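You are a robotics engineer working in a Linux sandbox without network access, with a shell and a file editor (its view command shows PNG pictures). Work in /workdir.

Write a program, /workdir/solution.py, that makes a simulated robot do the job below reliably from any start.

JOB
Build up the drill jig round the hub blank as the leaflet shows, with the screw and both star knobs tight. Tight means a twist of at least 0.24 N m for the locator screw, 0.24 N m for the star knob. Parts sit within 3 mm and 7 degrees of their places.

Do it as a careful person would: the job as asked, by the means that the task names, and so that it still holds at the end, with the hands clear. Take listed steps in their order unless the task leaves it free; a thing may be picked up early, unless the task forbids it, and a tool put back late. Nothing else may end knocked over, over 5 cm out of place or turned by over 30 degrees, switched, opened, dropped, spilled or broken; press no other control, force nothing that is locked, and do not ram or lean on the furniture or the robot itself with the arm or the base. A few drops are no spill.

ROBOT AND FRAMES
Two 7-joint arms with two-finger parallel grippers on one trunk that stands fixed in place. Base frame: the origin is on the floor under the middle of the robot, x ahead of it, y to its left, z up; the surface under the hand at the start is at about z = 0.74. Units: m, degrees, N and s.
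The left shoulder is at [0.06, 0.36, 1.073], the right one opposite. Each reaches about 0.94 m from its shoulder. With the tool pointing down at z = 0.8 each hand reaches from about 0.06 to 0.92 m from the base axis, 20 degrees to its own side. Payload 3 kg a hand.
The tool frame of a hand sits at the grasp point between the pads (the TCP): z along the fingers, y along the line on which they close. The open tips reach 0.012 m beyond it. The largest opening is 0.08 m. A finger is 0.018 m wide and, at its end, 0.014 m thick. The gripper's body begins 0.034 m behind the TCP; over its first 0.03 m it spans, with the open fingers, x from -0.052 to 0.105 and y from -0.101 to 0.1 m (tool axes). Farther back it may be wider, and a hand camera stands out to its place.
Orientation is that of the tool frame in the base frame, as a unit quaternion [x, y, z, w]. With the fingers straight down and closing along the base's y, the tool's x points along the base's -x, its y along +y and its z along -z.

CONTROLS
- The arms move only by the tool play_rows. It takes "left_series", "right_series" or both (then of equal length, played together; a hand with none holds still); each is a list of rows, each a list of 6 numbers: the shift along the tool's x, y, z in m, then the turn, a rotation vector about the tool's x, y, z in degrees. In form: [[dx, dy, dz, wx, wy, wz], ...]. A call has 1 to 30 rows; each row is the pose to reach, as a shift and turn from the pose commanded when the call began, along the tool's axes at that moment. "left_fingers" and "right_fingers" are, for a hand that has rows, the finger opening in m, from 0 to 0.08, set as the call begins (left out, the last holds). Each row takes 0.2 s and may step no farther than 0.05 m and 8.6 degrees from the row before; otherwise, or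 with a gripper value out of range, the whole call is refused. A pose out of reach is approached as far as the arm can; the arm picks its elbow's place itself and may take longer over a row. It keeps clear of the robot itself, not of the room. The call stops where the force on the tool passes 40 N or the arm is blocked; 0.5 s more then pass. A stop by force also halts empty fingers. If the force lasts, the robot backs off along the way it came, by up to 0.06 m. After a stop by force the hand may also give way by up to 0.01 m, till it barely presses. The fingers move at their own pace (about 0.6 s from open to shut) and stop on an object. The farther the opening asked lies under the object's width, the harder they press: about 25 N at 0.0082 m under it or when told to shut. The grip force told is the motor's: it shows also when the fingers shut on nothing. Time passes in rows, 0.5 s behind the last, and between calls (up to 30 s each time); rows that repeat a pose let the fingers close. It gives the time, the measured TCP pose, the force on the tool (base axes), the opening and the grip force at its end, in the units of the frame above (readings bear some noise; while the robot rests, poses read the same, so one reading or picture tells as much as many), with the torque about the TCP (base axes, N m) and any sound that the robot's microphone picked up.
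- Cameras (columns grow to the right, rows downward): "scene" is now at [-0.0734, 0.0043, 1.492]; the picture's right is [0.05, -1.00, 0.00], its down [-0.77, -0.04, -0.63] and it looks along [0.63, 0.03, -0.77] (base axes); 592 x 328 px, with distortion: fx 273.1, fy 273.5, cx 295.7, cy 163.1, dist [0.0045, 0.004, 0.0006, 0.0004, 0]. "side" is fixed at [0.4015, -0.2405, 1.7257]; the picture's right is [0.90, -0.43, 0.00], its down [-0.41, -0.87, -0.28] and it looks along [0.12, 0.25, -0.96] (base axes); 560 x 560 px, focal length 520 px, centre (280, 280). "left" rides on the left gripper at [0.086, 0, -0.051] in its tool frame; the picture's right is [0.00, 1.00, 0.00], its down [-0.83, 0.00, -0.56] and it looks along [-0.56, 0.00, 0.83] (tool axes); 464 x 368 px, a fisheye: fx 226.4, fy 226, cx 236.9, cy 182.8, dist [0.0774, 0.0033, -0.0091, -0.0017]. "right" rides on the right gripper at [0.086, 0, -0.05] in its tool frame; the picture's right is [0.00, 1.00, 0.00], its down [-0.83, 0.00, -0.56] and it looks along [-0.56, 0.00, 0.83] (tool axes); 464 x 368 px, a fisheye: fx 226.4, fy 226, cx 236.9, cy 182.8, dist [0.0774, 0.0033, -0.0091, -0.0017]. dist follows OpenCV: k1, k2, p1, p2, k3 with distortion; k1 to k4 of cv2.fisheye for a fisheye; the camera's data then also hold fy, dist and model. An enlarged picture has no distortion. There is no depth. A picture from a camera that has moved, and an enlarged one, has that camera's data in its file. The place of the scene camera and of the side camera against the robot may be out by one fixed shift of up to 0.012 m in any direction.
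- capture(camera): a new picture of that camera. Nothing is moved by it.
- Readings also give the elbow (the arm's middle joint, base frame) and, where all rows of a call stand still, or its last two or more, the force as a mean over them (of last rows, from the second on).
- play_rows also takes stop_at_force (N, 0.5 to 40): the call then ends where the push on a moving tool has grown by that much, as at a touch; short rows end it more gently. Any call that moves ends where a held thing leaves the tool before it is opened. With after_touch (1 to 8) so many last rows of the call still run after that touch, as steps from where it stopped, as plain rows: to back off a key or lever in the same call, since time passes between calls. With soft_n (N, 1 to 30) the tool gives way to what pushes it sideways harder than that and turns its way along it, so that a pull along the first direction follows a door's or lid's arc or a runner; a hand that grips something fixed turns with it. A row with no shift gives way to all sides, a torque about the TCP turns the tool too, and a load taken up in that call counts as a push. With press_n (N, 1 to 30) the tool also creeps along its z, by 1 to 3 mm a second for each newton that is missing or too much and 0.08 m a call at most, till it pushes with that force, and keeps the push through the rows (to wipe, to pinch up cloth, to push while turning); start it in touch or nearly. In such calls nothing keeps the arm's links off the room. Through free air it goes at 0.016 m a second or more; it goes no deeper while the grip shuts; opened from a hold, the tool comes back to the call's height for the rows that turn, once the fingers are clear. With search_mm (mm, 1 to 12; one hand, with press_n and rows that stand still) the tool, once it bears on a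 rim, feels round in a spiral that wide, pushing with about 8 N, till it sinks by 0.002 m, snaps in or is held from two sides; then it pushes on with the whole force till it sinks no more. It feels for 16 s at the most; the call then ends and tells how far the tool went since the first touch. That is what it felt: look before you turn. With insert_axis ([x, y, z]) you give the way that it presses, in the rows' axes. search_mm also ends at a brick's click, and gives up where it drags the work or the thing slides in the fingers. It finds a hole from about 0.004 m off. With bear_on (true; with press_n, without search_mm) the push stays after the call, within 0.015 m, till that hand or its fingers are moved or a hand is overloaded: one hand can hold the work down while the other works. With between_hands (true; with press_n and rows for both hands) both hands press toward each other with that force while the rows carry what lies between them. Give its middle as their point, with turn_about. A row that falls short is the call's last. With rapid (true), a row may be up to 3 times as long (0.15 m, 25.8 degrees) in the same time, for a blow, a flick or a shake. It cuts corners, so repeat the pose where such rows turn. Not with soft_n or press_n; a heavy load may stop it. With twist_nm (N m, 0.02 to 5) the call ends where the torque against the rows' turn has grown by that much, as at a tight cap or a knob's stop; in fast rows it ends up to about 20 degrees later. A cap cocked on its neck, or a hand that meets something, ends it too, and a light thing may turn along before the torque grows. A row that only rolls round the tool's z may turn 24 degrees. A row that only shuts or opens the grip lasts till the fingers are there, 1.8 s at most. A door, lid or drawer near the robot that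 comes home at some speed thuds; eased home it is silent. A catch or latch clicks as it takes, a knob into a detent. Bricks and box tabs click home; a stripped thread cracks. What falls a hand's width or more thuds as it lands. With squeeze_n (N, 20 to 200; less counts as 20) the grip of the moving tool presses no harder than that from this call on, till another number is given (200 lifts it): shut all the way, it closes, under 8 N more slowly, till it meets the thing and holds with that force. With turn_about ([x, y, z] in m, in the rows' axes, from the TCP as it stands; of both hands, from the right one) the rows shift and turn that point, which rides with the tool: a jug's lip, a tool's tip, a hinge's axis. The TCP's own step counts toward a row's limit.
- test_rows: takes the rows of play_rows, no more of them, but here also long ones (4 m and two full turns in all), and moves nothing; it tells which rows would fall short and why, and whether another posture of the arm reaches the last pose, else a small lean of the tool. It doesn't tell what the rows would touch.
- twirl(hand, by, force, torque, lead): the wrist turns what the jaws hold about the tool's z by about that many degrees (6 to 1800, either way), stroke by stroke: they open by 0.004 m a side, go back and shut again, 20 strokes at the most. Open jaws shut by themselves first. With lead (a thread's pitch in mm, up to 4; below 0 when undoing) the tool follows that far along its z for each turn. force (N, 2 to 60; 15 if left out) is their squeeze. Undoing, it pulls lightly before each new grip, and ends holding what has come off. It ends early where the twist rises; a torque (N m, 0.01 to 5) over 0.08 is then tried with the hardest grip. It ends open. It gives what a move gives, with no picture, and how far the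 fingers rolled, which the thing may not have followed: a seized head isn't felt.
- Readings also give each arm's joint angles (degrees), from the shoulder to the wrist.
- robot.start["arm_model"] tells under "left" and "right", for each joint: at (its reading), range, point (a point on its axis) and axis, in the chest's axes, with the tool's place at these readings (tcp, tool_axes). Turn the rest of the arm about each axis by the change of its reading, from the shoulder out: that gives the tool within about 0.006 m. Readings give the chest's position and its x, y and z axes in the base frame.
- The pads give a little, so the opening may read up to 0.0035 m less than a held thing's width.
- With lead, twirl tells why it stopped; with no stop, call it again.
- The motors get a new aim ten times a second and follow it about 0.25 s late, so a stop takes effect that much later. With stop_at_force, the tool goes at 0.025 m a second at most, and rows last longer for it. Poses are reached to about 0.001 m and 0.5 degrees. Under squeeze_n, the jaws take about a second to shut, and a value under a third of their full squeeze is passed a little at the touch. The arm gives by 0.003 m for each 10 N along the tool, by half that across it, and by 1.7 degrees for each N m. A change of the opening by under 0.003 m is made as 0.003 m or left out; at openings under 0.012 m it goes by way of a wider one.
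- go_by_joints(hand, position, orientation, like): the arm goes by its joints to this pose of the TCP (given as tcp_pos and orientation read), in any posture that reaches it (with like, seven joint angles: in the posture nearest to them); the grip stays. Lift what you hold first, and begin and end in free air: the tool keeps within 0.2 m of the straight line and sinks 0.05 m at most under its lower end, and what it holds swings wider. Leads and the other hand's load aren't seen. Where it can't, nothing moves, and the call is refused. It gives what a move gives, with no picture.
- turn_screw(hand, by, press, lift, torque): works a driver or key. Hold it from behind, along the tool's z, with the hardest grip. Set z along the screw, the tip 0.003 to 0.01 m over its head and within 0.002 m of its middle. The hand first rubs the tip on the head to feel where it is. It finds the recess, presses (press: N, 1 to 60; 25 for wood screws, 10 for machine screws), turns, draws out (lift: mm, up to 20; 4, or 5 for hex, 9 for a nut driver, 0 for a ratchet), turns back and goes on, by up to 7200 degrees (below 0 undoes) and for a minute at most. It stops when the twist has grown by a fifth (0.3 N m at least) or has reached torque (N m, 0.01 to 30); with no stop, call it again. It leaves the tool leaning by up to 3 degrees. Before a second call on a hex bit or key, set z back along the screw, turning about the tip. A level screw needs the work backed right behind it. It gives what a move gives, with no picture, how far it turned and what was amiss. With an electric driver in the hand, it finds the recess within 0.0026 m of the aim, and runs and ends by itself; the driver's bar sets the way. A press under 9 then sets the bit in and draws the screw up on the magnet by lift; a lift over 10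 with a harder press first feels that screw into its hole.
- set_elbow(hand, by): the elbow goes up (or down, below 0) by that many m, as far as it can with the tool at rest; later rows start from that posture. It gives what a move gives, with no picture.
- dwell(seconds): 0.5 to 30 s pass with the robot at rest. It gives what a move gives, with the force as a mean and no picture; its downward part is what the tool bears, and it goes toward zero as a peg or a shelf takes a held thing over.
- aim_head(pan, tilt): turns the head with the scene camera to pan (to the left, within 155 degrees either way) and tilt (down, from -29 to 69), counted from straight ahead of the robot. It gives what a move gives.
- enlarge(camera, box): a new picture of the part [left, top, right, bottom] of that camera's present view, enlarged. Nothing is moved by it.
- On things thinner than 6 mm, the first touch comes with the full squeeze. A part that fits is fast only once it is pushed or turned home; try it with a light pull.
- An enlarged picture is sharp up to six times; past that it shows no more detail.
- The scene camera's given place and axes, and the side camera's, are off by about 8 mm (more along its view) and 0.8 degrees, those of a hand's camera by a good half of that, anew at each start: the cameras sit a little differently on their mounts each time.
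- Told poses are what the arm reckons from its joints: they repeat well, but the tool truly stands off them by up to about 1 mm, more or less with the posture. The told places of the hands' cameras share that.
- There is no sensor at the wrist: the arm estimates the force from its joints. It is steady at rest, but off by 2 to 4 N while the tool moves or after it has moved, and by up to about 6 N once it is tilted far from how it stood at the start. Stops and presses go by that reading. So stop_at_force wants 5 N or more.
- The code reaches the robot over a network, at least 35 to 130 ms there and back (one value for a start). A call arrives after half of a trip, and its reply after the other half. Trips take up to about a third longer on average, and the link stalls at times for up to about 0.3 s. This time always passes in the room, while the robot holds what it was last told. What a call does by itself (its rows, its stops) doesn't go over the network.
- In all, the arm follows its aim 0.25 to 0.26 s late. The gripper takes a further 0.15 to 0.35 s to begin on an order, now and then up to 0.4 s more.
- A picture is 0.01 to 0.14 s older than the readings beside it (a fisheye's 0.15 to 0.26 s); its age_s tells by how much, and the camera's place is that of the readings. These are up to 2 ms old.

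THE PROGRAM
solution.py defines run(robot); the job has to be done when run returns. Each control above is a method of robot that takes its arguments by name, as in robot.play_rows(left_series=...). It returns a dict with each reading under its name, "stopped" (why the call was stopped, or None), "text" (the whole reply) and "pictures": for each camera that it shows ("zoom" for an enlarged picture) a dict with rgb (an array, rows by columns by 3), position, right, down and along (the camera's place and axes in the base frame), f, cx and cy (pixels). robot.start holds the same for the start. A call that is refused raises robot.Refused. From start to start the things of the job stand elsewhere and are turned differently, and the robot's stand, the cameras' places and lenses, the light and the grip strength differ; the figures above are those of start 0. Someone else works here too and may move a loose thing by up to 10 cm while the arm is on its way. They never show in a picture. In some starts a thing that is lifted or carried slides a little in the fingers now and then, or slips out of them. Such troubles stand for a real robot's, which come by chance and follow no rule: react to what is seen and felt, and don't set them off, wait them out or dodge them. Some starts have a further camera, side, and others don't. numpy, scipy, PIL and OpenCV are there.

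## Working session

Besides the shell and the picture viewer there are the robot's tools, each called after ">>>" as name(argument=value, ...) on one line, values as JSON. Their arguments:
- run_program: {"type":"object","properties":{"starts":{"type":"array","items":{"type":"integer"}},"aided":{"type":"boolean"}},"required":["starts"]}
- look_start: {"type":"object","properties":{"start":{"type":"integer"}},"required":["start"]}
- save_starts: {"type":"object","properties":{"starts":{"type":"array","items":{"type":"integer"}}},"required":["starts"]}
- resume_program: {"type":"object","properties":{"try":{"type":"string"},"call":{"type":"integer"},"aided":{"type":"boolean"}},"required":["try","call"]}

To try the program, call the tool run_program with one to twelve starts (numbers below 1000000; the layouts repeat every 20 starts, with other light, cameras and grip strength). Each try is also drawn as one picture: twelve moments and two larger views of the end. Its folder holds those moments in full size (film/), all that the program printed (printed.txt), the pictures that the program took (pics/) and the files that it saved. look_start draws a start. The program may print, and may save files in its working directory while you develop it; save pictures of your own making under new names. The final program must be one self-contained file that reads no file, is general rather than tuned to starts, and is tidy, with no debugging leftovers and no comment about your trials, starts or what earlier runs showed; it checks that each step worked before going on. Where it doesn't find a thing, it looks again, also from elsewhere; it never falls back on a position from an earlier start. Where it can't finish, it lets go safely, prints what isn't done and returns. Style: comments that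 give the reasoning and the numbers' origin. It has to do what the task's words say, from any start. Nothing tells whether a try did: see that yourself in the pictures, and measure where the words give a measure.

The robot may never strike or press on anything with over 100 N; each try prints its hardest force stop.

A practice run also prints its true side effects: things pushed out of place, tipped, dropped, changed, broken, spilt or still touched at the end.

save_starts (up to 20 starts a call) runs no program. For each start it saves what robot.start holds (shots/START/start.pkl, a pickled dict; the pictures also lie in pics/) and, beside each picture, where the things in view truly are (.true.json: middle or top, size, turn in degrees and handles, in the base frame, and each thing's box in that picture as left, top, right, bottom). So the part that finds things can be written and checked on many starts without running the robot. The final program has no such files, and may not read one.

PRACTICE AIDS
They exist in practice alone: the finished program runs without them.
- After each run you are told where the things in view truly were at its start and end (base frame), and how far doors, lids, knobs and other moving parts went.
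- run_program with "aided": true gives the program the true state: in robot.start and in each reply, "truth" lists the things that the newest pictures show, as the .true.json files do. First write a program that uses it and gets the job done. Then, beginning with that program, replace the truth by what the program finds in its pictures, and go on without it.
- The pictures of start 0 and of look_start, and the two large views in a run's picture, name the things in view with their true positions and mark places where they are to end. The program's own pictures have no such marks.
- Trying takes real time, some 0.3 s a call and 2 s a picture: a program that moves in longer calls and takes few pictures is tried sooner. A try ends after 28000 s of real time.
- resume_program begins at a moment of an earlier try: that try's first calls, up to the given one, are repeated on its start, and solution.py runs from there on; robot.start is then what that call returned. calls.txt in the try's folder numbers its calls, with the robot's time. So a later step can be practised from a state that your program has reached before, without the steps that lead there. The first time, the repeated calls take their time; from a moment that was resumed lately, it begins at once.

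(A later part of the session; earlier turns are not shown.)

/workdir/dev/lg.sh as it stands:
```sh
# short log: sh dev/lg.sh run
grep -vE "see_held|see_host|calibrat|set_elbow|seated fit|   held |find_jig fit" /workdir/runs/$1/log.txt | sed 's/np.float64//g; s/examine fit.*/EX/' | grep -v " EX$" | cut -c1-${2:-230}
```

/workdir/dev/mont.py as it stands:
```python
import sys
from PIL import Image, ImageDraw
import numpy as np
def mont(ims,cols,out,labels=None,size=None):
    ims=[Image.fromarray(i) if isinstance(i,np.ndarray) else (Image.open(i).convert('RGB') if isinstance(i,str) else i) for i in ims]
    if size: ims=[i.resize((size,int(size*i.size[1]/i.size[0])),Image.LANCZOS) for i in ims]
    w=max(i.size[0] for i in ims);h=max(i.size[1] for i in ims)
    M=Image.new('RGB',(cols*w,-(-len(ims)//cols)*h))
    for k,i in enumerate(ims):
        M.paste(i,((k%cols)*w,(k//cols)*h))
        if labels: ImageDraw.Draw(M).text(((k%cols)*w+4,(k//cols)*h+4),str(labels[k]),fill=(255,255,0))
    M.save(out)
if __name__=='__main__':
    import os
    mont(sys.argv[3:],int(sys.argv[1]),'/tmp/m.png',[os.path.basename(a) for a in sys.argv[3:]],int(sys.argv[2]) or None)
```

View /workdir/runs/028_start908/film.png

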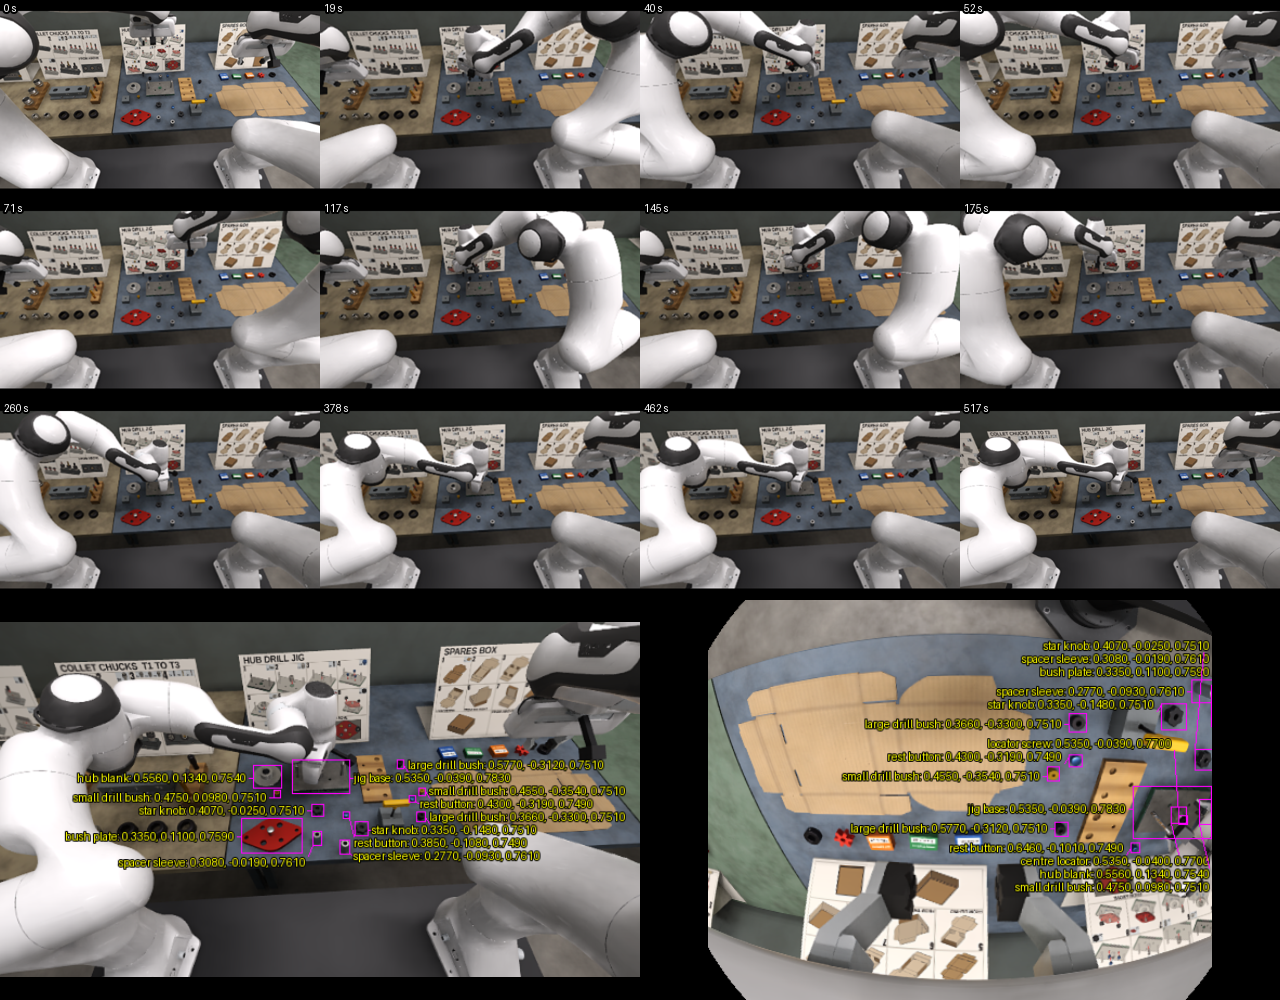

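```bash
cd /workdir; for s in 910 911 912; do echo; echo "#### $s"; grep -E "twirl|now at|turned to|Setback|>> " runs/028_start$s/log.txt | grep -v set_elbow | sed 's/np.float64//g' | cut -c1-330; done
```

```text
#### 910
   twirl from left [ 24.  25.   4. 129.  -4.  25.  69.] 112
   >> twirl 182.2 the twist at the wrist rose to the torque asked for | fingers rolled: 9.0 / strokes: 2 / stopped: the twist at the wrist rose to the torque asked for
      now at [0.5346 0.1107 0.8045] [ 23.  25.   4. 129.  -5.  26.  63.]
   turned to [-0.1175 -0.4898  7.3179] [ 23.  25.   4. 129.  -5.  26.  63.]
Setback: the locator screw is not seen in its seat.
   twirl from right [ 42.  42.   3.  99.  -3.  39. -43.] -1
   >> twirl 322.3 None | fingers rolled: 1070.0 / strokes: 7
      now at [0.534  0.1121 0.8015] [ 59.  43. -15.  98.  16.  40. 116.]
   >> twirl 364.8 the twist at the wrist rose to the torque asked for | fingers rolled: 364.0 / strokes: 5 / stopped: the twist at the wrist rose to the torque asked for
      now at [0.5338 0.1106 0.7998] [ 28.  44.  19.  98. -19.  41. -36.]
   turned to [ 0.     -0.9     2.1976] [ 28.  44.  19.  98. -19.  41. -36.]
   >> turn_screw 459.6 the bit has found no recess | turned: 0.0 / stopped: the bit has found no recess
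      now at [0.5368 0.117  0.8861] [ -1.  16.  27. 131.  -7.  33. -61.]
Setback: the key has not tightened the screw: the bit has found no recess.
   >> turn_screw 487.5 the grip bears no more twist | turned: 20.0 / stopped: the grip bears no more twist
      now at [0.5336 0.1143 0.8801] [ -4.  17.  30. 132. -10.  33. -71.]
   >> play_rows 489.1 stopped in row 6 (left hand): the torque grew by the amount asked; the commanded pose is now the measured one | left joints allow a turn about the tool's z of: [170.0, -210.0] / stopped in row 6 (left hand): the torque grew by the amount asked; the commanded pose is now the measured one
   >> play_rows 695.0 None | left hand out of reach, approached as far as the arm can: row 5 (row 5: the arm would meet the robot's body; short by 0.007 m and 0.0 degrees) / left joints allow a turn about the tool's z of: [0.0, -90.0]
Setback: the hand met something on its way to the bush plate.
   >> play_rows 786.4 None | right hand out of reach, approached as far as the arm can: row 2 (row 2: the arm would meet the other arm; short by 0.025 m and 5.0 degrees) / right joints allow a turn about the tool's z of: [220.0, -140.0]
Setback: the right arm was stopped: the pose is out of reach.
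   >> play_rows 788.1 None | right hand out of reach, approached as far as the arm can: row 2 (row 2: the arm would meet the other arm; short by 0.003 m and 0.0 degrees) / right joints allow a turn about the tool's z of: [220.0, -140.0]
   >> play_rows 903.9 stopped in row 2 (left hand): it sank and bears again, or is held from two sides; the commanded pose is now the measured one | left joints allow a turn about the tool's z of: [230.0, -130.0] / the left tool went since the first touch: [0.0001, 0.0011, -0.0121] / stopped in row 2 (left hand): it sank and bea
   twirl from right [  34.   49.   19.   79.  -12.   57. -126.] 86
   >> twirl 1005.4 None | fingers rolled: 1150.0 / strokes: 7
      now at [0.5329 0.1835 0.8488] [ 55.  48.  -9.  80.  13.  57. 112.]
   >> twirl 1070.5 None | fingers rolled: 890.0 / strokes: 6
      now at [0.5333 0.1834 0.8408] [ 53.  48.  -6.  80.  10.  55. 104.]
   >> twirl 1097.1 the twist at the wrist rose to the torque asked for | fingers rolled: 135.0 / strokes: 3 / stopped: the twist at the wrist rose to the torque asked for
      now at [0.5343 0.1839 0.8385] [41. 49. 10. 80. -4. 54. 25.]
   turned to [-0.2497  0.4535 -1.2723] [41. 49. 10. 80. -4. 54. 25.]
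   >> play_rows 1134.3 stopped in row 2 (left hand): it sank and bears again, or is held from two sides; the commanded pose is now the measured one | left joints allow a turn about the tool's z of: [240.0, -110.0] / the left tool went since the first touch: [0.0, 0.0, 0.0] / stopped in row 2 (left hand): it sank and bears again,
   >> play_rows 1137.8 stopped in row 2 (left hand): it sank and bears again, or is held from two sides; the commanded pose is now the measured one | left joints allow a turn about the tool's z of: [240.0, -110.0] / the left tool went since the first touch: [-0.0001, 0.0, 0.0] / stopped in row 2 (left hand): it sank and bears ag
   twirl from left [-106.  -31.  141.  121.   32.   38.   23.] 90
   >> twirl 1203.5 None | fingers rolled: 1120.0 / strokes: 7
      now at [0.5341 0.0389 0.8399] [-103.  -34.  137.  120.   38.   41. -201.]
   >> twirl 1268.5 None | fingers rolled: 900.0 / strokes: 6
      now at [0.534  0.0388 0.8342] [-100.  -37.  134.  120.   41.   41. -203.]
   >> twirl 1294.8 the twist at the wrist rose to the torque asked for | fingers rolled: 141.0 / strokes: 3 / stopped: the twist at the wrist rose to the torque asked for
      now at [0.5343 0.0391 0.8353] [ -92.  -43.  125.  119.   51.   46. -146.]
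   turned to [-1.1334 -0.7211  2.8777] [ -92.  -43.  125.  119.   51.   46. -146.]
   >> play_rows 1328.5 stopped in row 2 (left hand): it sank and bears again, or is held from two sides; the commanded pose is now the measured one | left joints allow a turn about the tool's z of: [160.0, -200.0] / the left tool went since the first touch: [-0.0004, 0.0003, -0.0096] / stopped in row 2 (left hand): it sank and b
   >> play_rows 1334.5 stopped in row 2 (left hand): it sank and bears again, or is held from two sides; the commanded pose is now the measured one | left joints allow a turn about the tool's z of: [160.0, -200.0] / the left tool went since the first touch: [-0.0008, 0.0002, 0.0] / stopped in row 2 (left hand): it sank and bears
Setback: the large drill bush does not go into its place.

#### 911
   twirl from right [ 13.  47.  23.  93. -24.  45. -92.] 61
   >> twirl 253.4 None | fingers rolled: 1130.0 / strokes: 7
      now at [0.6352 0.0094 0.8014] [ 46.  46. -15.  93.  17.  44. 115.]
   >> twirl 289.1 the twist at the wrist rose to the torque asked for | fingers rolled: 312.0 / strokes: 4 / stopped: the twist at the wrist rose to the torque asked for
      now at [0.6354 0.0102 0.8002] [32. 45.  1. 93.  0. 43. 34.]
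   turned to [-0.5828  0.4707  1.5274] [32. 45.  1. 93.  0. 43. 34.]
   >> turn_screw 332.7 the twist has grown | turned: 34.0 / stopped: the twist has grown
      now at [0.6324 0.008  0.8813] [ 36.  34.  -4. 100.   3.  42. -12.]
   >> play_rows 334.2 stopped in row 5 (right hand): the torque grew by the amount asked; the commanded pose is now the measured one | right joints allow a turn about the tool's z of: [150.0, -230.0] / stopped in row 5 (right hand): the torque grew by the amount asked; the commanded pose is now the measured one
Setback: the rest button is not where it was.
   >> play_rows 594.3 stopped in row 21 (right hand): the held thing left the tool; the commanded pose is now the measured one | right joints allow a turn about the tool's z of: [210.0, -200.0] / stopped in row 21 (right hand): the held thing left the tool; the commanded pose is now the measured one
Setback: the right arm was stopped: stopped in row 21 (right hand): the held thing left the tool; the commanded pose is now the measured one.
   >> play_rows 854.5 stopped in row 2 (right hand): it sank and bears again, or is held from two sides; the commanded pose is now the measured one | right joints allow a turn about the tool's z of: [110.0, -270.0] / the right tool went since the first touch: [-0.0011, -0.0008, 0.0001] / stopped in row 2 (right hand): it sank an
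   twirl from right [  22.   49.   20.   81.  -19.   53. -122.] 87
   >> twirl 952.5 None | fingers rolled: 1150.0 / strokes: 7
      now at [0.6349 0.0821 0.8427] [ 48.  48. -14.  82.  13.  52. 112.]
   >> twirl 1019.1 None | fingers rolled: 900.0 / strokes: 6
      now at [0.6346 0.0822 0.8389] [ 46.  48. -12.  82.  12.  51. 113.]
   >> twirl 1046.1 the twist at the wrist rose to the torque asked for | fingers rolled: 135.0 / strokes: 3 / stopped: the twist at the wrist rose to the torque asked for
      now at [0.6346 0.0822 0.8368] [32. 48.  7. 82. -6. 50. 22.]
   turned to [-0.9285  1.4531 -1.1379] [32. 48.  7. 82. -6. 50. 22.]
   twirl from left [ 23.  46.  17.  86. -15.  50.  54.] 91
   >> twirl 1145.6 None | fingers rolled: 1160.0 / strokes: 7
      now at [ 0.6346 -0.0617  0.8416] [   4.   56.   44.   84.  -43.   58. -193.]
   >> twirl 1212.8 None | fingers rolled: 900.0 / strokes: 6
      now at [ 0.6346 -0.0613  0.8358] [   4.   55.   42.   85.  -42.   55. -193.]
   >> twirl 1239.5 the twist at the wrist rose to the torque asked for | fingers rolled: 111.0 / strokes: 3 / stopped: the twist at the wrist rose to the torque asked for
      now at [ 0.6352 -0.0613  0.8363] [ 17.  48.  24.  86. -25.  50. -92.]
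   turned to [-0.0338  0.1152  0.4794] [ 17.  48.  24.  86. -25.  50. -92.]
   >> play_rows 1302.5 stopped in row 2 (right hand): it sank and bears again, or is held from two sides; the commanded pose is now the measured one | right joints allow a turn about the tool's z of: [220.0, -160.0] / the right tool went since the first touch: [-0.0006, -0.0012, 0.0001] / stopped in row 2 (right hand): it sank a
   >> play_rows 1310.3 stopped in row 2 (right hand): it sank and bears again, or is held from two sides; the commanded pose is now the measured one | right joints allow a turn about the tool's z of: [220.0, -160.0] / the right tool went since the first touch: [-0.0001, 0.0, -0.0001] / stopped in row 2 (right hand): it sank and 
   >> play_rows 1319.2 None | right hand out of reach, approached as far as the arm can: row 24 (row 24: joint 4 at its end (1 is at the shoulder); short by 0.009 m and 3.0 degrees) / right joints allow a turn about the tool's z of: [30.0, 0.0]
Setback: the right arm was stopped: the pose is out of reach.
   >> play_rows 1319.9 None | right hand out of reach, approached as far as the arm can: row 1 (row 1: the arm would meet the robot's body; short by 0.004 m and 0.0 degrees) / right joints allow a turn about the tool's z of: [30.0, 0.0]

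#### 912
   twirl from left [ 46.  56. -18.  74.  20.  53.  63.] 117
   >> twirl 267.6 None | fingers rolled: 1180.0 / strokes: 7
      now at [ 0.6851 -0.0394  0.801 ] [   8.   62.   36.   74.  -39.   56. -190.]
   >> twirl 302.6 the twist at the wrist rose to the torque asked for | fingers rolled: 260.0 / strokes: 4 / stopped: the twist at the wrist rose to the torque asked for
      now at [ 0.6854 -0.0388  0.7984] [ 21.  56.  16.  74. -17.  52. -67.]
   turned to [-0.4861 -0.3419  1.9136] [ 21.  56.  16.  74. -17.  52. -67.]
   >> turn_screw 348.7 the grip bears no more twist | turned: 20.0 / stopped: the grip bears no more twist
      now at [ 0.6864 -0.0362  0.8812] [ 16.  48.  21.  78. -13.  56. -66.]
   >> play_rows 350.4 stopped in row 5 (left hand): the torque grew by the amount asked; the commanded pose is now the measured one | left joints allow a turn about the tool's z of: [150.0, -210.0] / stopped in row 5 (left hand): the torque grew by the amount asked; the commanded pose is now the measured one
   >> play_rows 480.2 None | right joints allow a turn about the tool's z of: [190.0, -190.0] / the right tool went since the first touch: [-0.0008, 0.0005, -0.003]
   >> play_rows 497.1 None | right joints allow a turn about the tool's z of: [190.0, -190.0] / the right tool went since the first touch: [-0.0007, 0.0002, -0.0011]
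Setback: the rest button is not seen in its seat.
Setback: the rest button is not found.
Setback: the rest button is not where it was.
Setback: the rest button is not found.
Setback: the rest button is not where it was.
Setback: the hub blank is not where it was.
   twirl from right [  10.   54.   30.   77.  -29.   57. -123.] 93
   >> twirl 1848.7 None | fingers rolled: 1150.0 / strokes: 7
      now at [0.6842 0.0328 0.8428] [ 41.  50. -12.  77.  12.  54. 107.]
   >> twirl 1912.1 None | fingers rolled: 900.0 / strokes: 6
      now at [0.6842 0.0327 0.8388] [ 41.  51. -12.  77.  12.  53. 107.]
   >> twirl 1937.2 the twist at the wrist rose to the torque asked for | fingers rolled: 135.0 / strokes: 3 / stopped: the twist at the wrist rose to the torque asked for
      now at [0.6842 0.0329 0.8372] [28. 50.  5. 78. -5. 52. 19.]
   turned to [ 0.3096 -0.1876 -0.0671] [28. 50.  5. 78. -5. 52. 19.]
   >> play_rows 1978.3 stopped in row 2 (right hand): it sank and bears again, or is held from two sides; the commanded pose is now the measured one | right joints allow a turn about the tool's z of: [280.0, -100.0] / the right tool went since the first touch: [-0.0003, -0.0002, -0.0002] / stopped in row 2 (right hand): it sank 
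   twirl from right [  -6.   43.   32.   97.  -29.   49. -122.] 95
   >> twirl 2043.8 None | fingers rolled: 1160.0 / strokes: 7
      now at [ 0.6844 -0.1117  0.8448] [ 36.  39. -16.  98.  14.  45. 112.]
   >> twirl 2107.0 None | fingers rolled: 900.0 / strokes: 6
      now at [ 0.6834 -0.1114  0.8385] [ 36.  40. -16.  98.  14.  44. 113.]
   >> twirl 2132.0 the twist at the wrist rose to the torque asked for | fingers rolled: 111.0 / strokes: 3 / stopped: the twist at the wrist rose to the torque asked for
      now at [ 0.6838 -0.1113  0.8377] [19. 39.  4. 98. -3. 44. 20.]
   turned to [-0.4095 -1.5583  0.4485] [19. 39.  4. 98. -3. 44. 20.]
   >> play_rows 2205.7 stopped in row 2 (right hand): it sank and bears again, or is held from two sides; the commanded pose is now the measured one | right joints allow a turn about the tool's z of: [220.0, -150.0] / the right tool went since the first touch: [-0.0009, -0.0003, -0.002] / stopped in row 2 (right hand): it sank a
   >> play_rows 2246.4 stopped in row 2 (right hand): it sank and bears again, or is held from two sides; the commanded pose is now the measured one | right joints allow a turn about the tool's z of: [190.0, -180.0] / the right tool went since the first touch: [-0.001, -0.0003, -0.0007] / stopped in row 2 (right hand): it sank a
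```

```bash
cd /workdir; sh dev/lg.sh 028_start910 260 | grep -vE "close_in fit|seized|now at" | sed -n '/== fit locator screw/,$p' | cut -c1-260 | head -90
```

```text
== fit locator screw call 76 t 139.3 [-17. -41.  -8. 159.  -6.  62. -20.] [38. 39.  8. 99. -8. 42. -9.]
   take left ('locator s', 0.661, 0.054, 0.76, 0) hand [  0.  -0.   0. -20.] tool [ 0.   0.  49.5] holdtilt 180 width 13.0 handicap 0.0
   down [-0.1175 -0.1898  0.7179] [ 0.4 -0.1  1.8]
   twirl from left [ 24.  25.   4. 129.  -4.  25.  69.] 112
   >> twirl 182.2 the twist at the wrist rose to the torque asked for | fingers rolled: 9.0 / strokes: 2 / stopped: the twist at the wrist rose to the torque asked for
   turned to [-0.1175 -0.4898  7.3179] [ 23.  25.   4. 129.  -5.  26.  63.]
   seated False [-0.3 -0.  -0.1]
   seated False [-0.1 -0.3  0. ]
Setback: the locator screw is not seen in its seat.
   surveyed 45 lost ('locator s', 0.535, 0.111, 0.769, 0) real 384
   identified 0 of 1 []
   examined guess ('locator s', 0.536, 0.111, 0.77, 0) -> ('locator s', 0.534, 0.11, 0.775, 0) 0.72 7s; truth []
   identified 0 of 0 []
   take right ('locator s', 0.534, 0.11, 0.775, 0) hand [ 0.  0.  0. 89.] tool [ 0.   0.  49.5] holdtilt 180 width 13.0 handicap 0.0
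   twirl from right [ 42.  42.   3.  99.  -3.  39. -43.] -1
   >> twirl 322.3 None | fingers rolled: 1070.0 / strokes: 7
   >> twirl 364.8 the twist at the wrist rose to the torque asked for | fingers rolled: 364.0 / strokes: 5 / stopped: the twist at the wrist rose to the torque asked for
   turned to [ 0.     -0.9     2.1976] [ 28.  44.  19.  98. -19.  41. -36.]
   seated True [-0.2  0.2  0.4]
== tighten locator screw call 151 t 367.1 [-26. -41.   0. 159.  -0.  62. -26.] [ 26.  39.  20.  99. -18.  44. -37.]
   take left ('hex key', 0.344, -0.115, 0.796, 0) hand [   0.    0.    0. -102.] tool [  0.    0.  100.5] holdtilt 180 width 16.0 handicap 0.0
   >> turn_screw 459.6 the bit has found no recess | turned: 0.0 / stopped: the bit has found no recess
Setback: the key has not tightened the screw: the bit has found no recess.
   >> turn_screw 487.5 the grip bears no more twist | turned: 20.0 / stopped: the grip bears no more twist
   >> play_rows 489.1 stopped in row 6 (left hand): the torque grew by the amount asked; the commanded pose is now the measured one | left joints allow a turn about the tool's z of: [170.0, -210.0] / stopped in row 6 (left hand): the torque grew by the amount 
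== return_key call 190 t 491.7 [ -5.  15.  31. 132.  -8.  35. -73.] [-19. -40.  -7. 159.  -5.  61. -22.]
   down [ 0.7859 -0.8367 -1.9702] [-1.5  0.9  5.2]
== fit rest button call 203 t 511.0 [ 24.  21.  35. 127. -19.  37. -28.] [-19. -40.  -7. 159.  -5.  61. -22.]
   take left ('rest butt', 0.448, 0.254, 0.749, 0) hand [  0.  -0.   0. -60.] tool [ 0.  0. 23.] holdtilt 180 width 18.0 handicap 0.0
   down [ 0.4796 -0.0133  0.989 ] [-1.9  1.1  1.2]
   seated True [ 0.2 -0.5  0.1]
== fit rest button call 225 t 538.8 [ 22.  27.   4. 123.  -3.  30.  29.] [-19. -40.  -7. 159.  -5.  61. -22.]
   take left ('rest butt', 0.402, 0.165, 0.751, 0) hand [ -0.   0.   0. -60.] tool [ 0.  0. 23.] holdtilt 180 width 18.0 handicap 0.0
   down [-0.0389  0.1802  0.5115] [-1.2 -0.8  2. ]
   seated True [-0.  -0.   0.1]
== fit rest button call 245 t 564.7 [ 19.  20.   6. 136.  -5.  24. -40.] [-19. -40.  -7. 159.  -5.  61. -22.]
   take left ('rest butt', 0.446, 0.052, 0.747, 0) hand [  0.  -0.   0. -20.] tool [ 0.  0. 23.] holdtilt 180 width 18.0 handicap 0.0
   down [ 0.266  -0.0677  0.9807] [-1.2  0.   0.6]
   seated True [0.2 0.  0.1]
== fit hub blank call 265 t 591.3 [ 39.  23.  -7. 130.   7.  27.  98.] [-19. -40.  -7. 159.  -5.  61. -22.]
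   take left ('hub blank', 0.552, 0.307, 0.753, 0) hand [  0.   0.   0. -50.] tool [ 0.  0. 25.] holdtilt 180 width 40.0 handicap 0.0
   down [0.5033 0.3834 0.769 ] [ 0.5  0.3 -1.9]
   seated True [0.1 0.5 0.7]
== fit spacer sleeve call 285 t 620.1 [ 38.  21. -10. 130.   7.  30. -46.] [-19. -40.  -7. 159.  -5.  61. -22.]
   take left ('spacer sl', 0.342, 0.176, 0.762, 0) hand [ -0.  -0.   0. -80.] tool [ 0.  0. 39.] holdtilt 180 width 22.0 handicap 0.0
   down [ 0.1823 -0.3337  0.0718] [-0.4  0.5  0.8]
   seated True [-0.2 -0.1  0.4]
== fit spacer sleeve call 306 t 654.3 [ 34.  16. -13. 136.   7.  28. -53.] [-19. -40.  -7. 159.  -5.  61. -22.]
   take left ('spacer sl', 0.383, 0.062, 0.761, 0) hand [  0.   0.   0. -90.] tool [ 0.  0. 39.] holdtilt 180 width 22.0 handicap 0.0
   down [ 0.6335 -0.3539  0.7418] [-1.3 -1.   2.1]
   seated True [ 0.1 -0.2  0.5]
== fit bush plate call 327 t 687.5 [ 40.  24.  -6. 122.   4.  33. -48.] [-19. -40.  -7. 159.  -5.  61. -22.]
   take left ('bush plat', 0.341, 0.344, 0.756, 0) hand [ -0.   0.   0. -10.] tool [ 0.  0. 30.] holdtilt 180 width 20.0 handicap 0.0
   >> play_rows 695.0 None | left hand out of reach, approached as far as the arm can: row 5 (row 5: the arm would meet the robot's body; short by 0.007 m and 0.0 degrees) / left joints allow a turn about the tool's z of: [0.0, -90.0]
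Setback: the hand met something on its way to the bush plate.
   surveyed 173 lost ('bush plat', 0.342, 0.346, 0.756, 0) real 1283
   identified 1 of 1 [('bush plat', 0.341, 0.344, 0.756, 0)]
   examined guess ('bush plat', 0.341, 0.344, 0.756, 0) -> ('bush plat', 0.343, 0.344, 0.757, 0) 0.92 43s; truth []
   identified 0 of 0 []
   >> play_rows 786.4 None | right hand out of reach, approached as far as the arm can: row 2 (row 2: the arm would meet the other arm; short by 0.025 m and 5.0 degrees) / right joints allow a turn about the tool's z of: [220.0, -140.0]
Setback: the right arm was stopped: the pose is out of reach.
   >> play_rows 788.1 None | right hand out of reach, approached as far as the arm can: row 2 (row 2: the arm would meet the other arm; short by 0.003 m and 0.0 degrees) / right joints allow a turn about the tool's z of: [220.0, -140.0]
   surveyed 177 lost ('bush plat', 0.343, 0.344, 0.757, 0) real 1429
   identified 1 of 1 [('bush plat', 0.342, 0.344, 0.757, 0)]
   examined guess ('bush plat', 0.342, 0.344, 0.757, 0) -> ('bush plat', 0.342, 0.345, 0.757, 0) 0.89 50s; truth []
   identified 0 of 0 []
   take left ('bush plat', 0.342, 0.345, 0.757, 0) hand [ -0.   0.   0. -10.] tool [ 0.  0. 30.] holdtilt 180 width 20.0 handicap 0.0
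   search from [0.5338 0.1101 0.8412]
   >> play_rows 903.9 stopped in row 2 (left hand): it sank and bears again, or is held from two sides; the commanded pose is now the measured one | left joints allow a turn about the tool's z of: [230.0, -130.0] / the left tool went since the first touch: [0.
   down [ 0.8605  1.4617 -0.5246] [-0.7 -0.9 -2.1]
   seated True [ 0.1  0.6 -1.3]
== fit star knob call 438 t 906.4 [-109.  -22.  138.  130.   24.   36.   12.] [-11. -42. -14. 159. -11.  63. -17.]
   take right ('star knob', 0.56, -0.197, 0.75, 0) hand [-0.  0.  0. 89.] tool [ 0.  0. 23.] holdtilt 180 width 31.0 handicap 0.0
   down [ 0.0503  0.3535 -0.8723] [ 0.1  1.6 -0.7]
   twirl from right [  34.   49.   19.   79.  -12.   57. -126.] 86
   >> twirl 1005.4 None | fingers rolled: 1150.0 / strokes: 7
   >> twirl 1070.5 None | fingers rolled: 890.0 / strokes: 6
   >> twirl 1097.1 the twist at the wrist rose to the torque asked for | fingers rolled: 135.0 / strokes: 3 / stopped: the twist at the wrist rose to the torque asked for
   turned to [-0.2497  0.4535 -1.2723] [41. 49. 10. 80. -4. 54. 25.]
   seated True [ 0.6 -0.1  0.9]
== fit star knob call 467 t 1099.8 [-164.   51.  141.  157.  -31.   70.    1.] [40. 44. 10. 80. -4. 58. 25.]
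   take left ('star knob', 0.396, 0.11, 0.752, 0) hand [ 0.  0.  0. -5.] tool [ 0.  0. 23.] holdtilt 180 width 31.0 handicap 0.0
   search from [0.5351 0.039  0.8452]
   >> play_rows 1134.3 stopped in row 2 (left hand): it sank and bears again, or is held from two sides; the commanded pose is now the measured one | left joints allow a turn about the tool's z of: [240.0, -110.0] / the left tool went since the first touch: [0
   search from [0.5351 0.0391 0.8452]
   >> play_rows 1137.8 stopped in row 2 (left hand): it sank and bears again, or is held from two sides; the commanded pose is now the measured one | left joints allow a turn about the tool's z of: [240.0, -110.0] / the left tool went since the first touch: [-
   down [-0.3334 -0.7211  1.7777] [-1.2 -0.3 -0.3]
   twirl from left [-106.  -31.  141.  121.   32.   38.   23.] 90
   >> twirl 1203.5 None | fingers rolled: 1120.0 / strokes: 7
   >> twirl 1268.5 None | fingers rolled: 900.0 / strokes: 6
```

```bash
cd /workdir; sh dev/lg.sh 028_start912 230 | sed -n '/== fit rest button/,/== fit spacer/p' | head -110; echo; sh dev/lg.sh 028_start911 330 | sed -n '/== fit large/,$p' | grep -vE "close_in fit|seized" | head -30
```

```text
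== fit rest button call 150 t 371.0 [ 34.  38.  23.  95. -16.  49. -37.] [-163.   51.  141.  157.  -32.   71.    1.]
   take right ('rest butt', 0.76, -0.369, 0.751, 0) hand [-0. -0.  0. 40.] tool [ 0.  0. 23.] holdtilt 180 width 18.0 handicap 0.0
   [71] close_in fit 0.71 [([0.7611, -0.3687, 0.7415], (0.0))]
   [72] close_in fit 0.67 [([0.7611, -0.3687, 0.7415], (0.0))]
   [73] close_in fit 0.72 [([0.7609, -0.3688, 0.7415], (0.0))]
   seized [ 0.7445  0.     23.3818] 179.9 0.0166
   down [0.0066 0.4384 0.2665] [0.9 1.5 0.9]
   seated True [ 0.2 -0.2  0.1]
== fit rest button call 175 t 408.5 [-17. -41.  -8. 159.  -6.  62. -20.] [20. 51.  7. 78. -7. 51. 29.]
   take right ('rest butt', 0.724, -0.244, 0.755, 0) hand [ 0.  0.  0. 20.] tool [ 0.  0. 23.] holdtilt 180 width 18.0 handicap 0.0
   [85] close_in fit 0.65 [([0.7251, -0.2439, 0.7457], (-0.0))]
   [86] close_in fit 0.57 [([0.7256, -0.2438, 0.7457], (-0.0))]
   [87] close_in fit 0.71 [([0.7248, -0.2443, 0.7472], (-0.0))]
   seized [-0.0486  0.     22.3788] 179.8 0.0166
   down [ 0.2506 -0.0979  1.0677] [0.3 0.9 0. ]
   seated True [-0.  -0.3  0.3]
== fit rest button call 197 t 438.8 [-17. -41.  -8. 159.  -6.  62. -20.] [37. 45. -9. 90.  8. 45. 96.]
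   take right ('rest butt', 0.775, -0.19, 0.747, 0) hand [-0. -0.  0.  0.] tool [ 0.  0. 23.] holdtilt 180 width 18.0 handicap 0.0
   [99] close_in fit 0.38 [([0.7801, -0.1895, 0.7373], (0.0))]
   [100] close_in fit 0.33 [([0.7805, -0.1894, 0.7373], (-0.0))]
   [101] close_in fit 0.23 [([0.7811, -0.1889, 0.7374], (-0.0))]
   seized [ 0.4956  0.     23.293 ] 179.9 0.0166
   search from [ 0.6686 -0.0686  0.7804]
   >> play_rows 480.2 None | right joints allow a turn about the tool's z of: [190.0, -190.0] / the right tool went since the first touch: [-0.0008, 0.0005, -0.003]
   search from [ 0.6674 -0.0681  0.7776]
   >> play_rows 497.1 None | right joints allow a turn about the tool's z of: [190.0, -190.0] / the right tool went since the first touch: [-0.0007, 0.0002, -0.0011]
   down [-0.9799  1.0881  1.5351] [ 1.9 -6.   6.9]
   seated False [ 0.3 -0.   0. ]
   seated False [0.1 0.1 0.1]
Setback: the rest button is not seen in its seat.
   surveyed 116 lost ('rest butt', 0.667, -0.07, 0.761, 0) real 918
   identified 0 of 1 []
   examined guess ('rest butt', 0.667, -0.07, 0.762, 0) -> ('rest butt', 0.669, -0.067, 0.767, 74) 0.39 6s; truth []
   examined guess ('rest butt', 0.784, -0.504, 0.754, 109) -> ('rest butt', 0.787, -0.506, 0.751, 11) 0.28 6s; truth []
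   examined guess ('rest butt', 0.667, -0.07, 0.768, 152) -> ('rest butt', 0.669, -0.067, 0.767, 75) 0.39 6s; truth []
   examined guess ('rest butt', 0.784, -0.504, 0.753, 109) -> ('rest butt', 0.784, -0.504, 0.755, 14) 0.28 7s; truth []
   examined guess ('rest butt', 0.74, -0.507, 0.753, 75) -> ('rest butt', 0.748, -0.508, 0.754, 140) 0.15 6s; truth []
   examined guess ('rest butt', 0.749, -0.462, 0.765, 118) -> ('rest butt', 0.753, -0.475, 0.761, 152) 0.13 6s; truth []
   examined guess ('rest butt', 0.708, -0.47, 0.78, 142) -> ('rest butt', 0.721, -0.478, 0.786, 69) 0.13 6s; truth []
   identified 0 of 0 []
Setback: the rest button is not found.
   surveyed 144 lost ('rest butt', 0.667, -0.07, 0.761, 0) real 1205
   identified 0 of 1 []
   examined guess ('rest butt', 0.667, -0.07, 0.762, 0) -> ('rest butt', 0.669, -0.07, 0.762, 0) 0.40 6s; truth []
   examined guess ('rest butt', 0.67, -0.068, 0.76, 23) -> ('rest butt', 0.668, -0.072, 0.765, 19) 0.40 6s; truth []
   examined guess ('rest butt', 0.785, -0.504, 0.753, 112) -> ('rest butt', 0.786, -0.502, 0.752, 29) 0.29 6s; truth []
   examined guess ('rest butt', 0.772, -0.5, 0.765, 117) -> ('rest butt', 0.785, -0.505, 0.757, 19) 0.28 6s; truth []
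   examined guess ('rest butt', 0.738, -0.507, 0.746, 54) -> ('rest butt', 0.747, -0.509, 0.754, 142) 0.19 5s; truth []
   examined guess ('rest butt', 0.71, -0.464, 0.787, 35) -> ('rest butt', 0.716, -0.471, 0.801, 111) 0.10 6s; truth []
   examined guess ('rest butt', 0.736, -0.484, 0.746, 54) -> ('rest butt', 0.735, -0.488, 0.755, 74) 0.27 6s; truth []
   identified 0 of 0 []
   take left ('rest butt', 0.669, -0.07, 0.762, 0) hand [ -17.   10.    0. -120.] tool [ 0.   0.  25.4] holdtilt 160 width 18.0 handicap 2.0
   [172] close_in fit 0.49 [([0.6717, -0.0622, 0.7527], (0.1))]
   [173] close_in fit 0.12 [([0.6723, -0.0633, 0.7527], (0.1))]
Setback: the rest button is not where it was.
   surveyed 174 lost ('rest butt', 0.672, -0.062, 0.762, 0) real 1501
   identified 0 of 1 []
   examined guess ('rest butt', 0.667, -0.07, 0.762, 0) -> ('rest butt', 0.669, -0.068, 0.768, 75) 0.40 6s; truth []
   examined guess ('rest butt', 0.667, -0.071, 0.767, 51) -> ('rest butt', 0.668, -0.069, 0.766, 42) 0.39 6s; truth []
   examined guess ('rest butt', 0.787, -0.509, 0.752, 67) -> ('rest butt', 0.786, -0.506, 0.751, 13) 0.30 7s; truth []
   examined guess ('rest butt', 0.744, -0.459, 0.77, 115) -> ('rest butt', 0.751, -0.475, 0.764, 18) 0.11 6s; truth []
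   examined guess ('rest butt', 0.737, -0.5, 0.757, 107) -> ('rest butt', 0.732, -0.491, 0.772, 71) 0.22 7s; truth []
   examined guess ('rest butt', 0.712, -0.469, 0.779, 137) -> ('rest butt', 0.723, -0.484, 0.788, 66) 0.09 6s; truth []
   examined guess ('rest butt', 0.772, -0.498, 0.765, 109) -> ('rest butt', 0.777, -0.502, 0.753, 159) 0.24 6s; truth []
   identified 0 of 0 []
Setback: the rest button is not found.
   surveyed 202 lost ('rest butt', 0.672, -0.062, 0.762, 0) real 1805
   identified 0 of 1 []
   examined guess ('rest butt', 0.667, -0.07, 0.762, 0) -> ('rest butt', 0.668, -0.072, 0.766, 18) 0.39 6s; truth []
   examined guess ('rest butt', 0.67, -0.069, 0.76, 23) -> ('rest butt', 0.669, -0.072, 0.765, 20) 0.40 6s; truth []
   examined guess ('rest butt', 0.782, -0.503, 0.756, 114) -> ('rest butt', 0.787, -0.501, 0.753, 33) 0.28 7s; truth []
   examined guess ('rest butt', 0.737, -0.506, 0.75, 61) -> ('rest butt', 0.746, -0.508, 0.754, 142) 0.19 6s; truth []
   examined guess ('rest butt', 0.738, -0.462, 0.79, 85) -> ('rest butt', 0.747, -0.468, 0.78, 30) 0.07 6s; truth []
   examined guess ('rest butt', 0.771, -0.498, 0.765, 114) -> ('rest butt', 0.783, -0.505, 0.758, 15) 0.27 7s; truth []
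   examined guess ('rest butt', 0.728, -0.049, 0.756, 142) -> ('rest butt', 0.721, -0.04, 0.762, 0) 0.86 7s; truth []
   identified 0 of 0 []
   take right ('rest butt', 0.669, -0.072, 0.765, 20) hand [ -8. -19.   0.   5.] tool [ 0.  0. 23.] holdtilt 180 width 18.0 handicap 0.0
   [230] close_in fit 0.19 [([0.6694, -0.0735, 0.7568], (-3.6))]
Setback: the rest button is not where it was.
   surveyed 231 lost ('rest butt', 0.669, -0.072, 0.765, 20) real 2108
   identified 0 of 1 []
   examined guess ('rest butt', 0.667, -0.07, 0.762, 0) -> ('rest butt', 0.668, -0.068, 0.768, 74) 0.40 7s; truth []
   examined guess ('rest butt', 0.668, -0.072, 0.758, 13) -> ('rest butt', 0.666, -0.075, 0.769, 98) 0.53 8s; truth []
   identified 0 of 0 []
   take right ('rest butt', 0.666, -0.075, 0.769, 98) hand [ 0.  0.  0. 72.] tool [-1.  -5.8 17.2] holdtilt 82 width 17.8 handicap 1.7
   [239] close_in fit 0.66 [([0.6627, -0.0834, 0.7712], (-20.4))]
   [240] close_in fit 0.61 [([0.6622, -0.0835, 0.7718], (-20.6))]
   [241] close_in fit 0.69 [([0.6625, -0.083, 0.7716], (-19.2))]
   seized [17.8744  0.      3.7671] 81.7 0.017
   set down rest button
   examined guess ('rest butt', 0.476, -0.069, 0.751, 98) -> ('rest butt', 0.477, -0.069, 0.75, 90) 0.55 7s; truth []
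   set down at ('rest butt', 0.477, -0.069, 0.75, 90)
   take right ('rest butt', 0.477, -0.069, 0.75, 90) hand [  0.  -0.   0. 120.] tool [ 2.8 -5.3 -2. ] holdtilt 90 width 7.5 handicap 2.5
   [249] close_in fit 0.57 [([0.4809, -0.0769, 0.7501], (30.6))]
   [250] close_in fit 0.60 [([0.4811, -0.0774, 0.7502], (30.3))]
   [251] close_in fit 0.61 [([0.4807, -0.0774, 0.7501], (28.9))]
   seized [-1.7473  0.      5.695 ] 90.1 0.007
   hand over rest button
   take left ('rest butt', 0.449, 0.012, 0.989, 45) hand [-45.  -0.   0. -78.] tool [ 0.  0. 23.] holdtilt 180 width 18.0 handicap 0.0
   [252] close_in fit 0.65 [([0.4504, 0.0076, 0.9823], (-23.2))]
   [253] close_in fit 0.67 [([0.4508, 0.0067, 0.9823], (-22.6))]
   [254] close_in fit 0.67 [([0.451, 0.0067, 0.9824], (-20.7))]
   seized [-0.1619  0.     22.9548] 178.2 0.0166
   handed over [array([  83.,   -7.,  -48.,  142.,   67.,   36., -101.]), array([ -81.,   20.,  117.,  145.,   50.,   25., -100.])]
   down [ 0.3663 -0.5302  1.7602] [-0.1  0.5 -0.4]
   seated True [-0.3 -0.1  0.2]
== fit hub blank call 695 t 1533.6 [  46.   54.  -15.   74.   12.   54. -162.] [-163.   51.  141.  157.  -32.   71.    1.]
   take left ('hub blank', 0.726, 0.158, 0.755, 0) hand [  0.  -0.   0. -60.] tool [ 0.  0. 25.] holdtilt 180 width 40.0 handicap 0.0
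   [266] close_in fit 0.02 [([0.719, 0.1662, 0.7409], (-0.0))]
Setback: the hub blank is not where it was.

== fit large drill bush call 503 t 1242.1 [ 16.  44.  26.  86. -23.  54. -93.] [ -4. -42. -21. 158. -15.  63. -13.]
   take right ('large dri', 0.725, -0.242, 0.75, 0) hand [10. -2.  0. 80.] tool [ 0.   0.  26.9] holdtilt 170 width 22.0 handicap 1.0
   set down large drill bush
   set down at ('large dri', 0.465, 0.041, 0.749, 0)
   take right ('large dri', 0.465, 0.041, 0.749, 0) hand [ 0.  0.  0. 90.] tool [ 0.   0.  25.5] holdtilt 180 width 22.0 handicap 0.0
   search from [0.6098 0.0342 0.8292]
   >> play_rows 1302.5 stopped in row 2 (right hand): it sank and bears again, or is held from two sides; the commanded pose is now the measured one | right joints allow a turn about the tool's z of: [220.0, -160.0] / the right tool went since the first touch: [-0.0006, -0.0012, 0.0001] / stopped in row 2 (right hand): it sank a
   search from [0.6096 0.033  0.8291]
   >> play_rows 1310.3 stopped in row 2 (right hand): it sank and bears again, or is held from two sides; the commanded pose is now the measured one | right joints allow a turn about the tool's z of: [220.0, -160.0] / the right tool went since the first touch: [-0.0001, 0.0, -0.0001] / stopped in row 2 (right hand): it sank and 
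   down [ 0.1887 -0.6262  1.9973] [0.6 0.4 0.5]
   seated True [-0.7  0.3  0.4]
== fit large drill bush call 541 t 1312.8 [-30. -41.   4. 159.   3.  62. -28.] [ 40.  35.  -6.  98.   5.  46. -79.]
   >> play_rows 1319.2 None | right hand out of reach, approached as far as the arm can: row 24 (row 24: joint 4 at its end (1 is at the shoulder); short by 0.009 m and 3.0 degrees) / right joints allow a turn about the tool's z of: [30.0, 0.0]
Setback: the right arm was stopped: the pose is out of reach.
   >> play_rows 1319.9 None | right hand out of reach, approached as far as the arm can: row 1 (row 1: the arm would meet the robot's body; short by 0.004 m and 0.0 degrees) / right joints allow a turn about the tool's z of: [30.0, 0.0]
   surveyed 246 lost ('large dri', 0.455, -0.195, 0.751, 0) real 2703
   identified 1 of 1 [('large dri', 0.456, -0.196, 0.75, 0)]
   examined guess ('large dri', 0.456, -0.196, 0.75, 0) -> ('large dri', 0.457, -0.195, 0.751, 0) 0.74 8s; truth []
   identified 0 of 0 []
   take left ('large dri', 0.457, -0.195, 0.751, 0) hand [  -1.  -30.    0. -182.] tool [ 0.   0.  28.4] holdtilt 150 width 22.0 handicap 3.0
   set down large drill bush
   set down at ('large dri', 0.465, 0.041, 0.751, 0)
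   take right ('large dri', 0.465, 0.041, 0.751, 0) hand [ 0.  0.  0. 90.] tool [ 0.   0.  25.5] holdtilt 180 width 22.0 handicap 0.0
   down [0.5487 0.65   0.9371] [-1.   0.2  0.3]
   seated True [0.2 0.5 0.5]
== fit small drill bush call 628 t 1461.4 [-11. -42. -14. 159. -10.  63. -17.] [ 43.  39. -15.  93.  13.  50. -87.]
   take right ('small dri', 0.465, -0.065, 0.75, 0) hand [ 0. -0.  0. 80.] tool [ 0.   0.  25.5] holdtilt 180 width 18.0 handicap 0.0
   down [0.1497 0.3253 1.9036] [-3.2  0.5  0.9]
   seated True [0.2 1.1 0.8]
== fit small drill bush call 649 t 1488.0 [-11. -42. -14. 159. -10.  63. -17.] [ 45.  43. -15.  85.  12.  52. -53.]
```

```bash
cd /workdir; for r in runs/02[2458]*; do echo $r; grep "^== " $r/log.txt | python3 -c "
import sys,re
for l in sys.stdin:
    m=re.findall(r'\[(.*?)\]',l)
    for s,j in zip('LR',m):
        q=[float(x) for x in j.replace('.',' ').split()]
        if abs(q[0])>75 or abs(q[2])>60: print('  ',l.split(' call')[0][3:],s,q)
"; done
```

```text
runs/022_start700
runs/022_start703
runs/022_start706
runs/022_start709
runs/024_start805
   fit locator screw L [-163.0, 52.0, 141.0, 157.0, -32.0, 71.0, 2.0]
   tighten locator screw L [-163.0, 52.0, 141.0, 157.0, -32.0, 71.0, 2.0]
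   return_key L [-104.0, -48.0, 126.0, 98.0, 45.0, 55.0, 6.0]
   fit rest button L [-91.0, -42.0, 139.0, 98.0, 36.0, 52.0, -57.0]
   fit rest button L [-120.0, -54.0, 142.0, 86.0, 39.0, 53.0, 9.0]
   fit rest button L [-115.0, -45.0, 142.0, 104.0, 39.0, 45.0, -63.0]
   fit hub blank L [-163.0, 51.0, 141.0, 156.0, -31.0, 70.0, 1.0]
   fit bush plate R [-163.0, 51.0, 141.0, 157.0, -32.0, 70.0, 1.0]
   fit star knob R [-163.0, 51.0, 141.0, 157.0, -32.0, 70.0, 1.0]
   fit large drill bush L [-164.0, 52.0, 141.0, 157.0, -32.0, 70.0, 2.0]
   fit small drill bush R [-163.0, 52.0, 140.0, 157.0, -32.0, 71.0, 2.0]
   fit small drill bush R [-163.0, 52.0, 140.0, 157.0, -32.0, 71.0, 2.0]
   leave R [-163.0, 52.0, 141.0, 157.0, -32.0, 70.0, 1.0]
   leave R [-163.0, 52.0, 141.0, 157.0, -32.0, 70.0, 1.0]
runs/024_start810
runs/024_start815
   fit bush plate R [-163.0, 52.0, 141.0, 157.0, -32.0, 70.0, 2.0]
   fit star knob R [-163.0, 52.0, 141.0, 157.0, -32.0, 70.0, 2.0]
   fit star knob R [-163.0, 52.0, 141.0, 157.0, -32.0, 70.0, 2.0]
   fit large drill bush R [-163.0, 52.0, 141.0, 157.0, -32.0, 70.0, 2.0]
runs/024_start817
   return_key R [-163.0, 51.0, 141.0, 157.0, -32.0, 70.0, 1.0]
   fit rest button R [-163.0, 51.0, 141.0, 157.0, -32.0, 70.0, 1.0]
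   leave R [-163.0, 51.0, 141.0, 157.0, -32.0, 70.0, 1.0]
   leave R [-163.0, 51.0, 141.0, 157.0, -32.0, 70.0, 1.0]
   leave R [-163.0, 51.0, 141.0, 157.0, -32.0, 70.0, 1.0]
runs/025_start901
runs/025_start902
   fit locator screw R [-122.0, -53.0, 142.0, 88.0, 38.0, 53.0, -53.0]
   tighten locator screw R [-163.0, 52.0, 141.0, 157.0, -32.0, 71.0, 2.0]
   return_key R [-163.0, 52.0, 141.0, 157.0, -32.0, 71.0, 2.0]
   fit rest button R [-163.0, 52.0, 141.0, 157.0, -32.0, 71.0, 2.0]
   fit rest button R [-119.0, -54.0, 140.0, 87.0, 40.0, 53.0, 79.0]
   fit hub blank R [-162.0, 52.0, 140.0, 157.0, -33.0, 71.0, 3.0]
   fit spacer sleeve R [-162.0, 52.0, 140.0, 157.0, -33.0, 71.0, 3.0]
   fit spacer sleeve R [-162.0, 52.0, 140.0, 157.0, -33.0, 71.0, 3.0]
   fit bush plate R [-124.0, -47.0, 139.0, 96.0, 38.0, 51.0, -70.0]
   fit star knob R [-163.0, 52.0, 140.0, 157.0, -32.0, 71.0, 2.0]
runs/025_start905
   fit large drill bush L [-164.0, 52.0, 141.0, 157.0, -32.0, 70.0, 2.0]
   leave L [-112.0, -42.0, 141.0, 98.0, 32.0, 52.0, -85.0]
   leave L [-163.0, 52.0, 141.0, 157.0, -32.0, 71.0, 2.0]
runs/025_start907
runs/028_start908
   leave L [-21.0, 80.0, 75.0, 104.0, -84.0, 73.0, -210.0]
   leave L [-21.0, 80.0, 75.0, 104.0, -84.0, 73.0, -210.0]
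   leave L [-21.0, 80.0, 75.0, 104.0, -84.0, 73.0, -210.0]
runs/028_start910
   fit star knob L [-109.0, -22.0, 138.0, 130.0, 24.0, 36.0, 12.0]
   fit star knob L [-164.0, 51.0, 141.0, 157.0, -31.0, 70.0, 1.0]
   fit large drill bush L [-88.0, -39.0, 119.0, 119.0, 46.0, 50.0, -144.0]
runs/028_start911
   fit hub blank L [-164.0, 51.0, 141.0, 157.0, -31.0, 70.0, 1.0]
runs/028_start912
   fit locator screw R [-163.0, 51.0, 141.0, 157.0, -32.0, 71.0, 1.0]
   tighten locator screw R [-163.0, 51.0, 141.0, 157.0, -32.0, 71.0, 1.0]
   return_key R [-163.0, 51.0, 141.0, 157.0, -32.0, 71.0, 1.0]
   fit rest button R [-163.0, 51.0, 141.0, 157.0, -32.0, 71.0, 1.0]
   fit hub blank R [-163.0, 51.0, 141.0, 157.0, -32.0, 71.0, 1.0]
   fit spacer sleeve R [-163.0, 52.0, 141.0, 157.0, -32.0, 71.0, 2.0]
```

```bash
cd /workdir; grep -E "^\s+\[(99|10[0-9]|11[0-5])\]|   held" runs/028_start912/log.txt | sed 's/np.float64//g' | sed -n '/\[99\]/,/\[115\]/p'; python3 dev/mont.py 4 320 $(ls runs/028_start912/ov/{099,100,101,102,103,104,106,109,111,116,117,118}*.jpg)
```

```text
   [99] close_in fit 0.38 [([0.7801, -0.1895, 0.7373], (0.0))]
   [100] close_in fit 0.33 [([0.7805, -0.1894, 0.7373], (-0.0))]
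   [101] close_in fit 0.23 [([0.7811, -0.1889, 0.7374], (-0.0))]
   [102] see_held fit 0.36 [([0.6676, -0.0708, 0.7916], (69.9))]
   [103] see_held fit 0.36 [([0.6676, -0.0707, 0.7914], (69.9))]
   [104] see_held fit 0.39 [([0.6674, -0.0713, 0.7917], (69.9))]
   held [ 0.9021 -0.0451 23.5321] 179.9 0.0166
   [105] see_host fit 0.69 [([0.6853, -0.0389, 0.7403], (0.1))]
   [106] see_held fit 0.37 [([0.6666, -0.0706, 0.7743], (70.3))]
   [107] see_held fit 0.37 [([0.6666, -0.0705, 0.7743], (70.3))]
   [108] see_held fit 0.39 [([0.6664, -0.071, 0.7747], (70.3))]
   held [ 1.1003 -0.1388 23.5794] 179.9 0.0166
   [109] see_host fit 0.71 [([0.6853, -0.0389, 0.7403], (0.1))]
   [110] see_host fit 0.83 [([0.6851, -0.0389, 0.7408], (0.2))]
   [111] seated fit 0.21 [([0.6675, -0.0702, 0.7518], (0.2))]
   [112] seated fit 0.48 [([0.6671, -0.07, 0.7554], (0.2))]
   [113] see_host fit 0.82 [([0.6851, -0.0392, 0.7415], (0.1))]
   [114] seated fit 0.17 [([0.6672, -0.0704, 0.7526], (0.1))]
   [115] seated fit 0.24 [([0.6671, -0.0705, 0.756], (0.1))]
```

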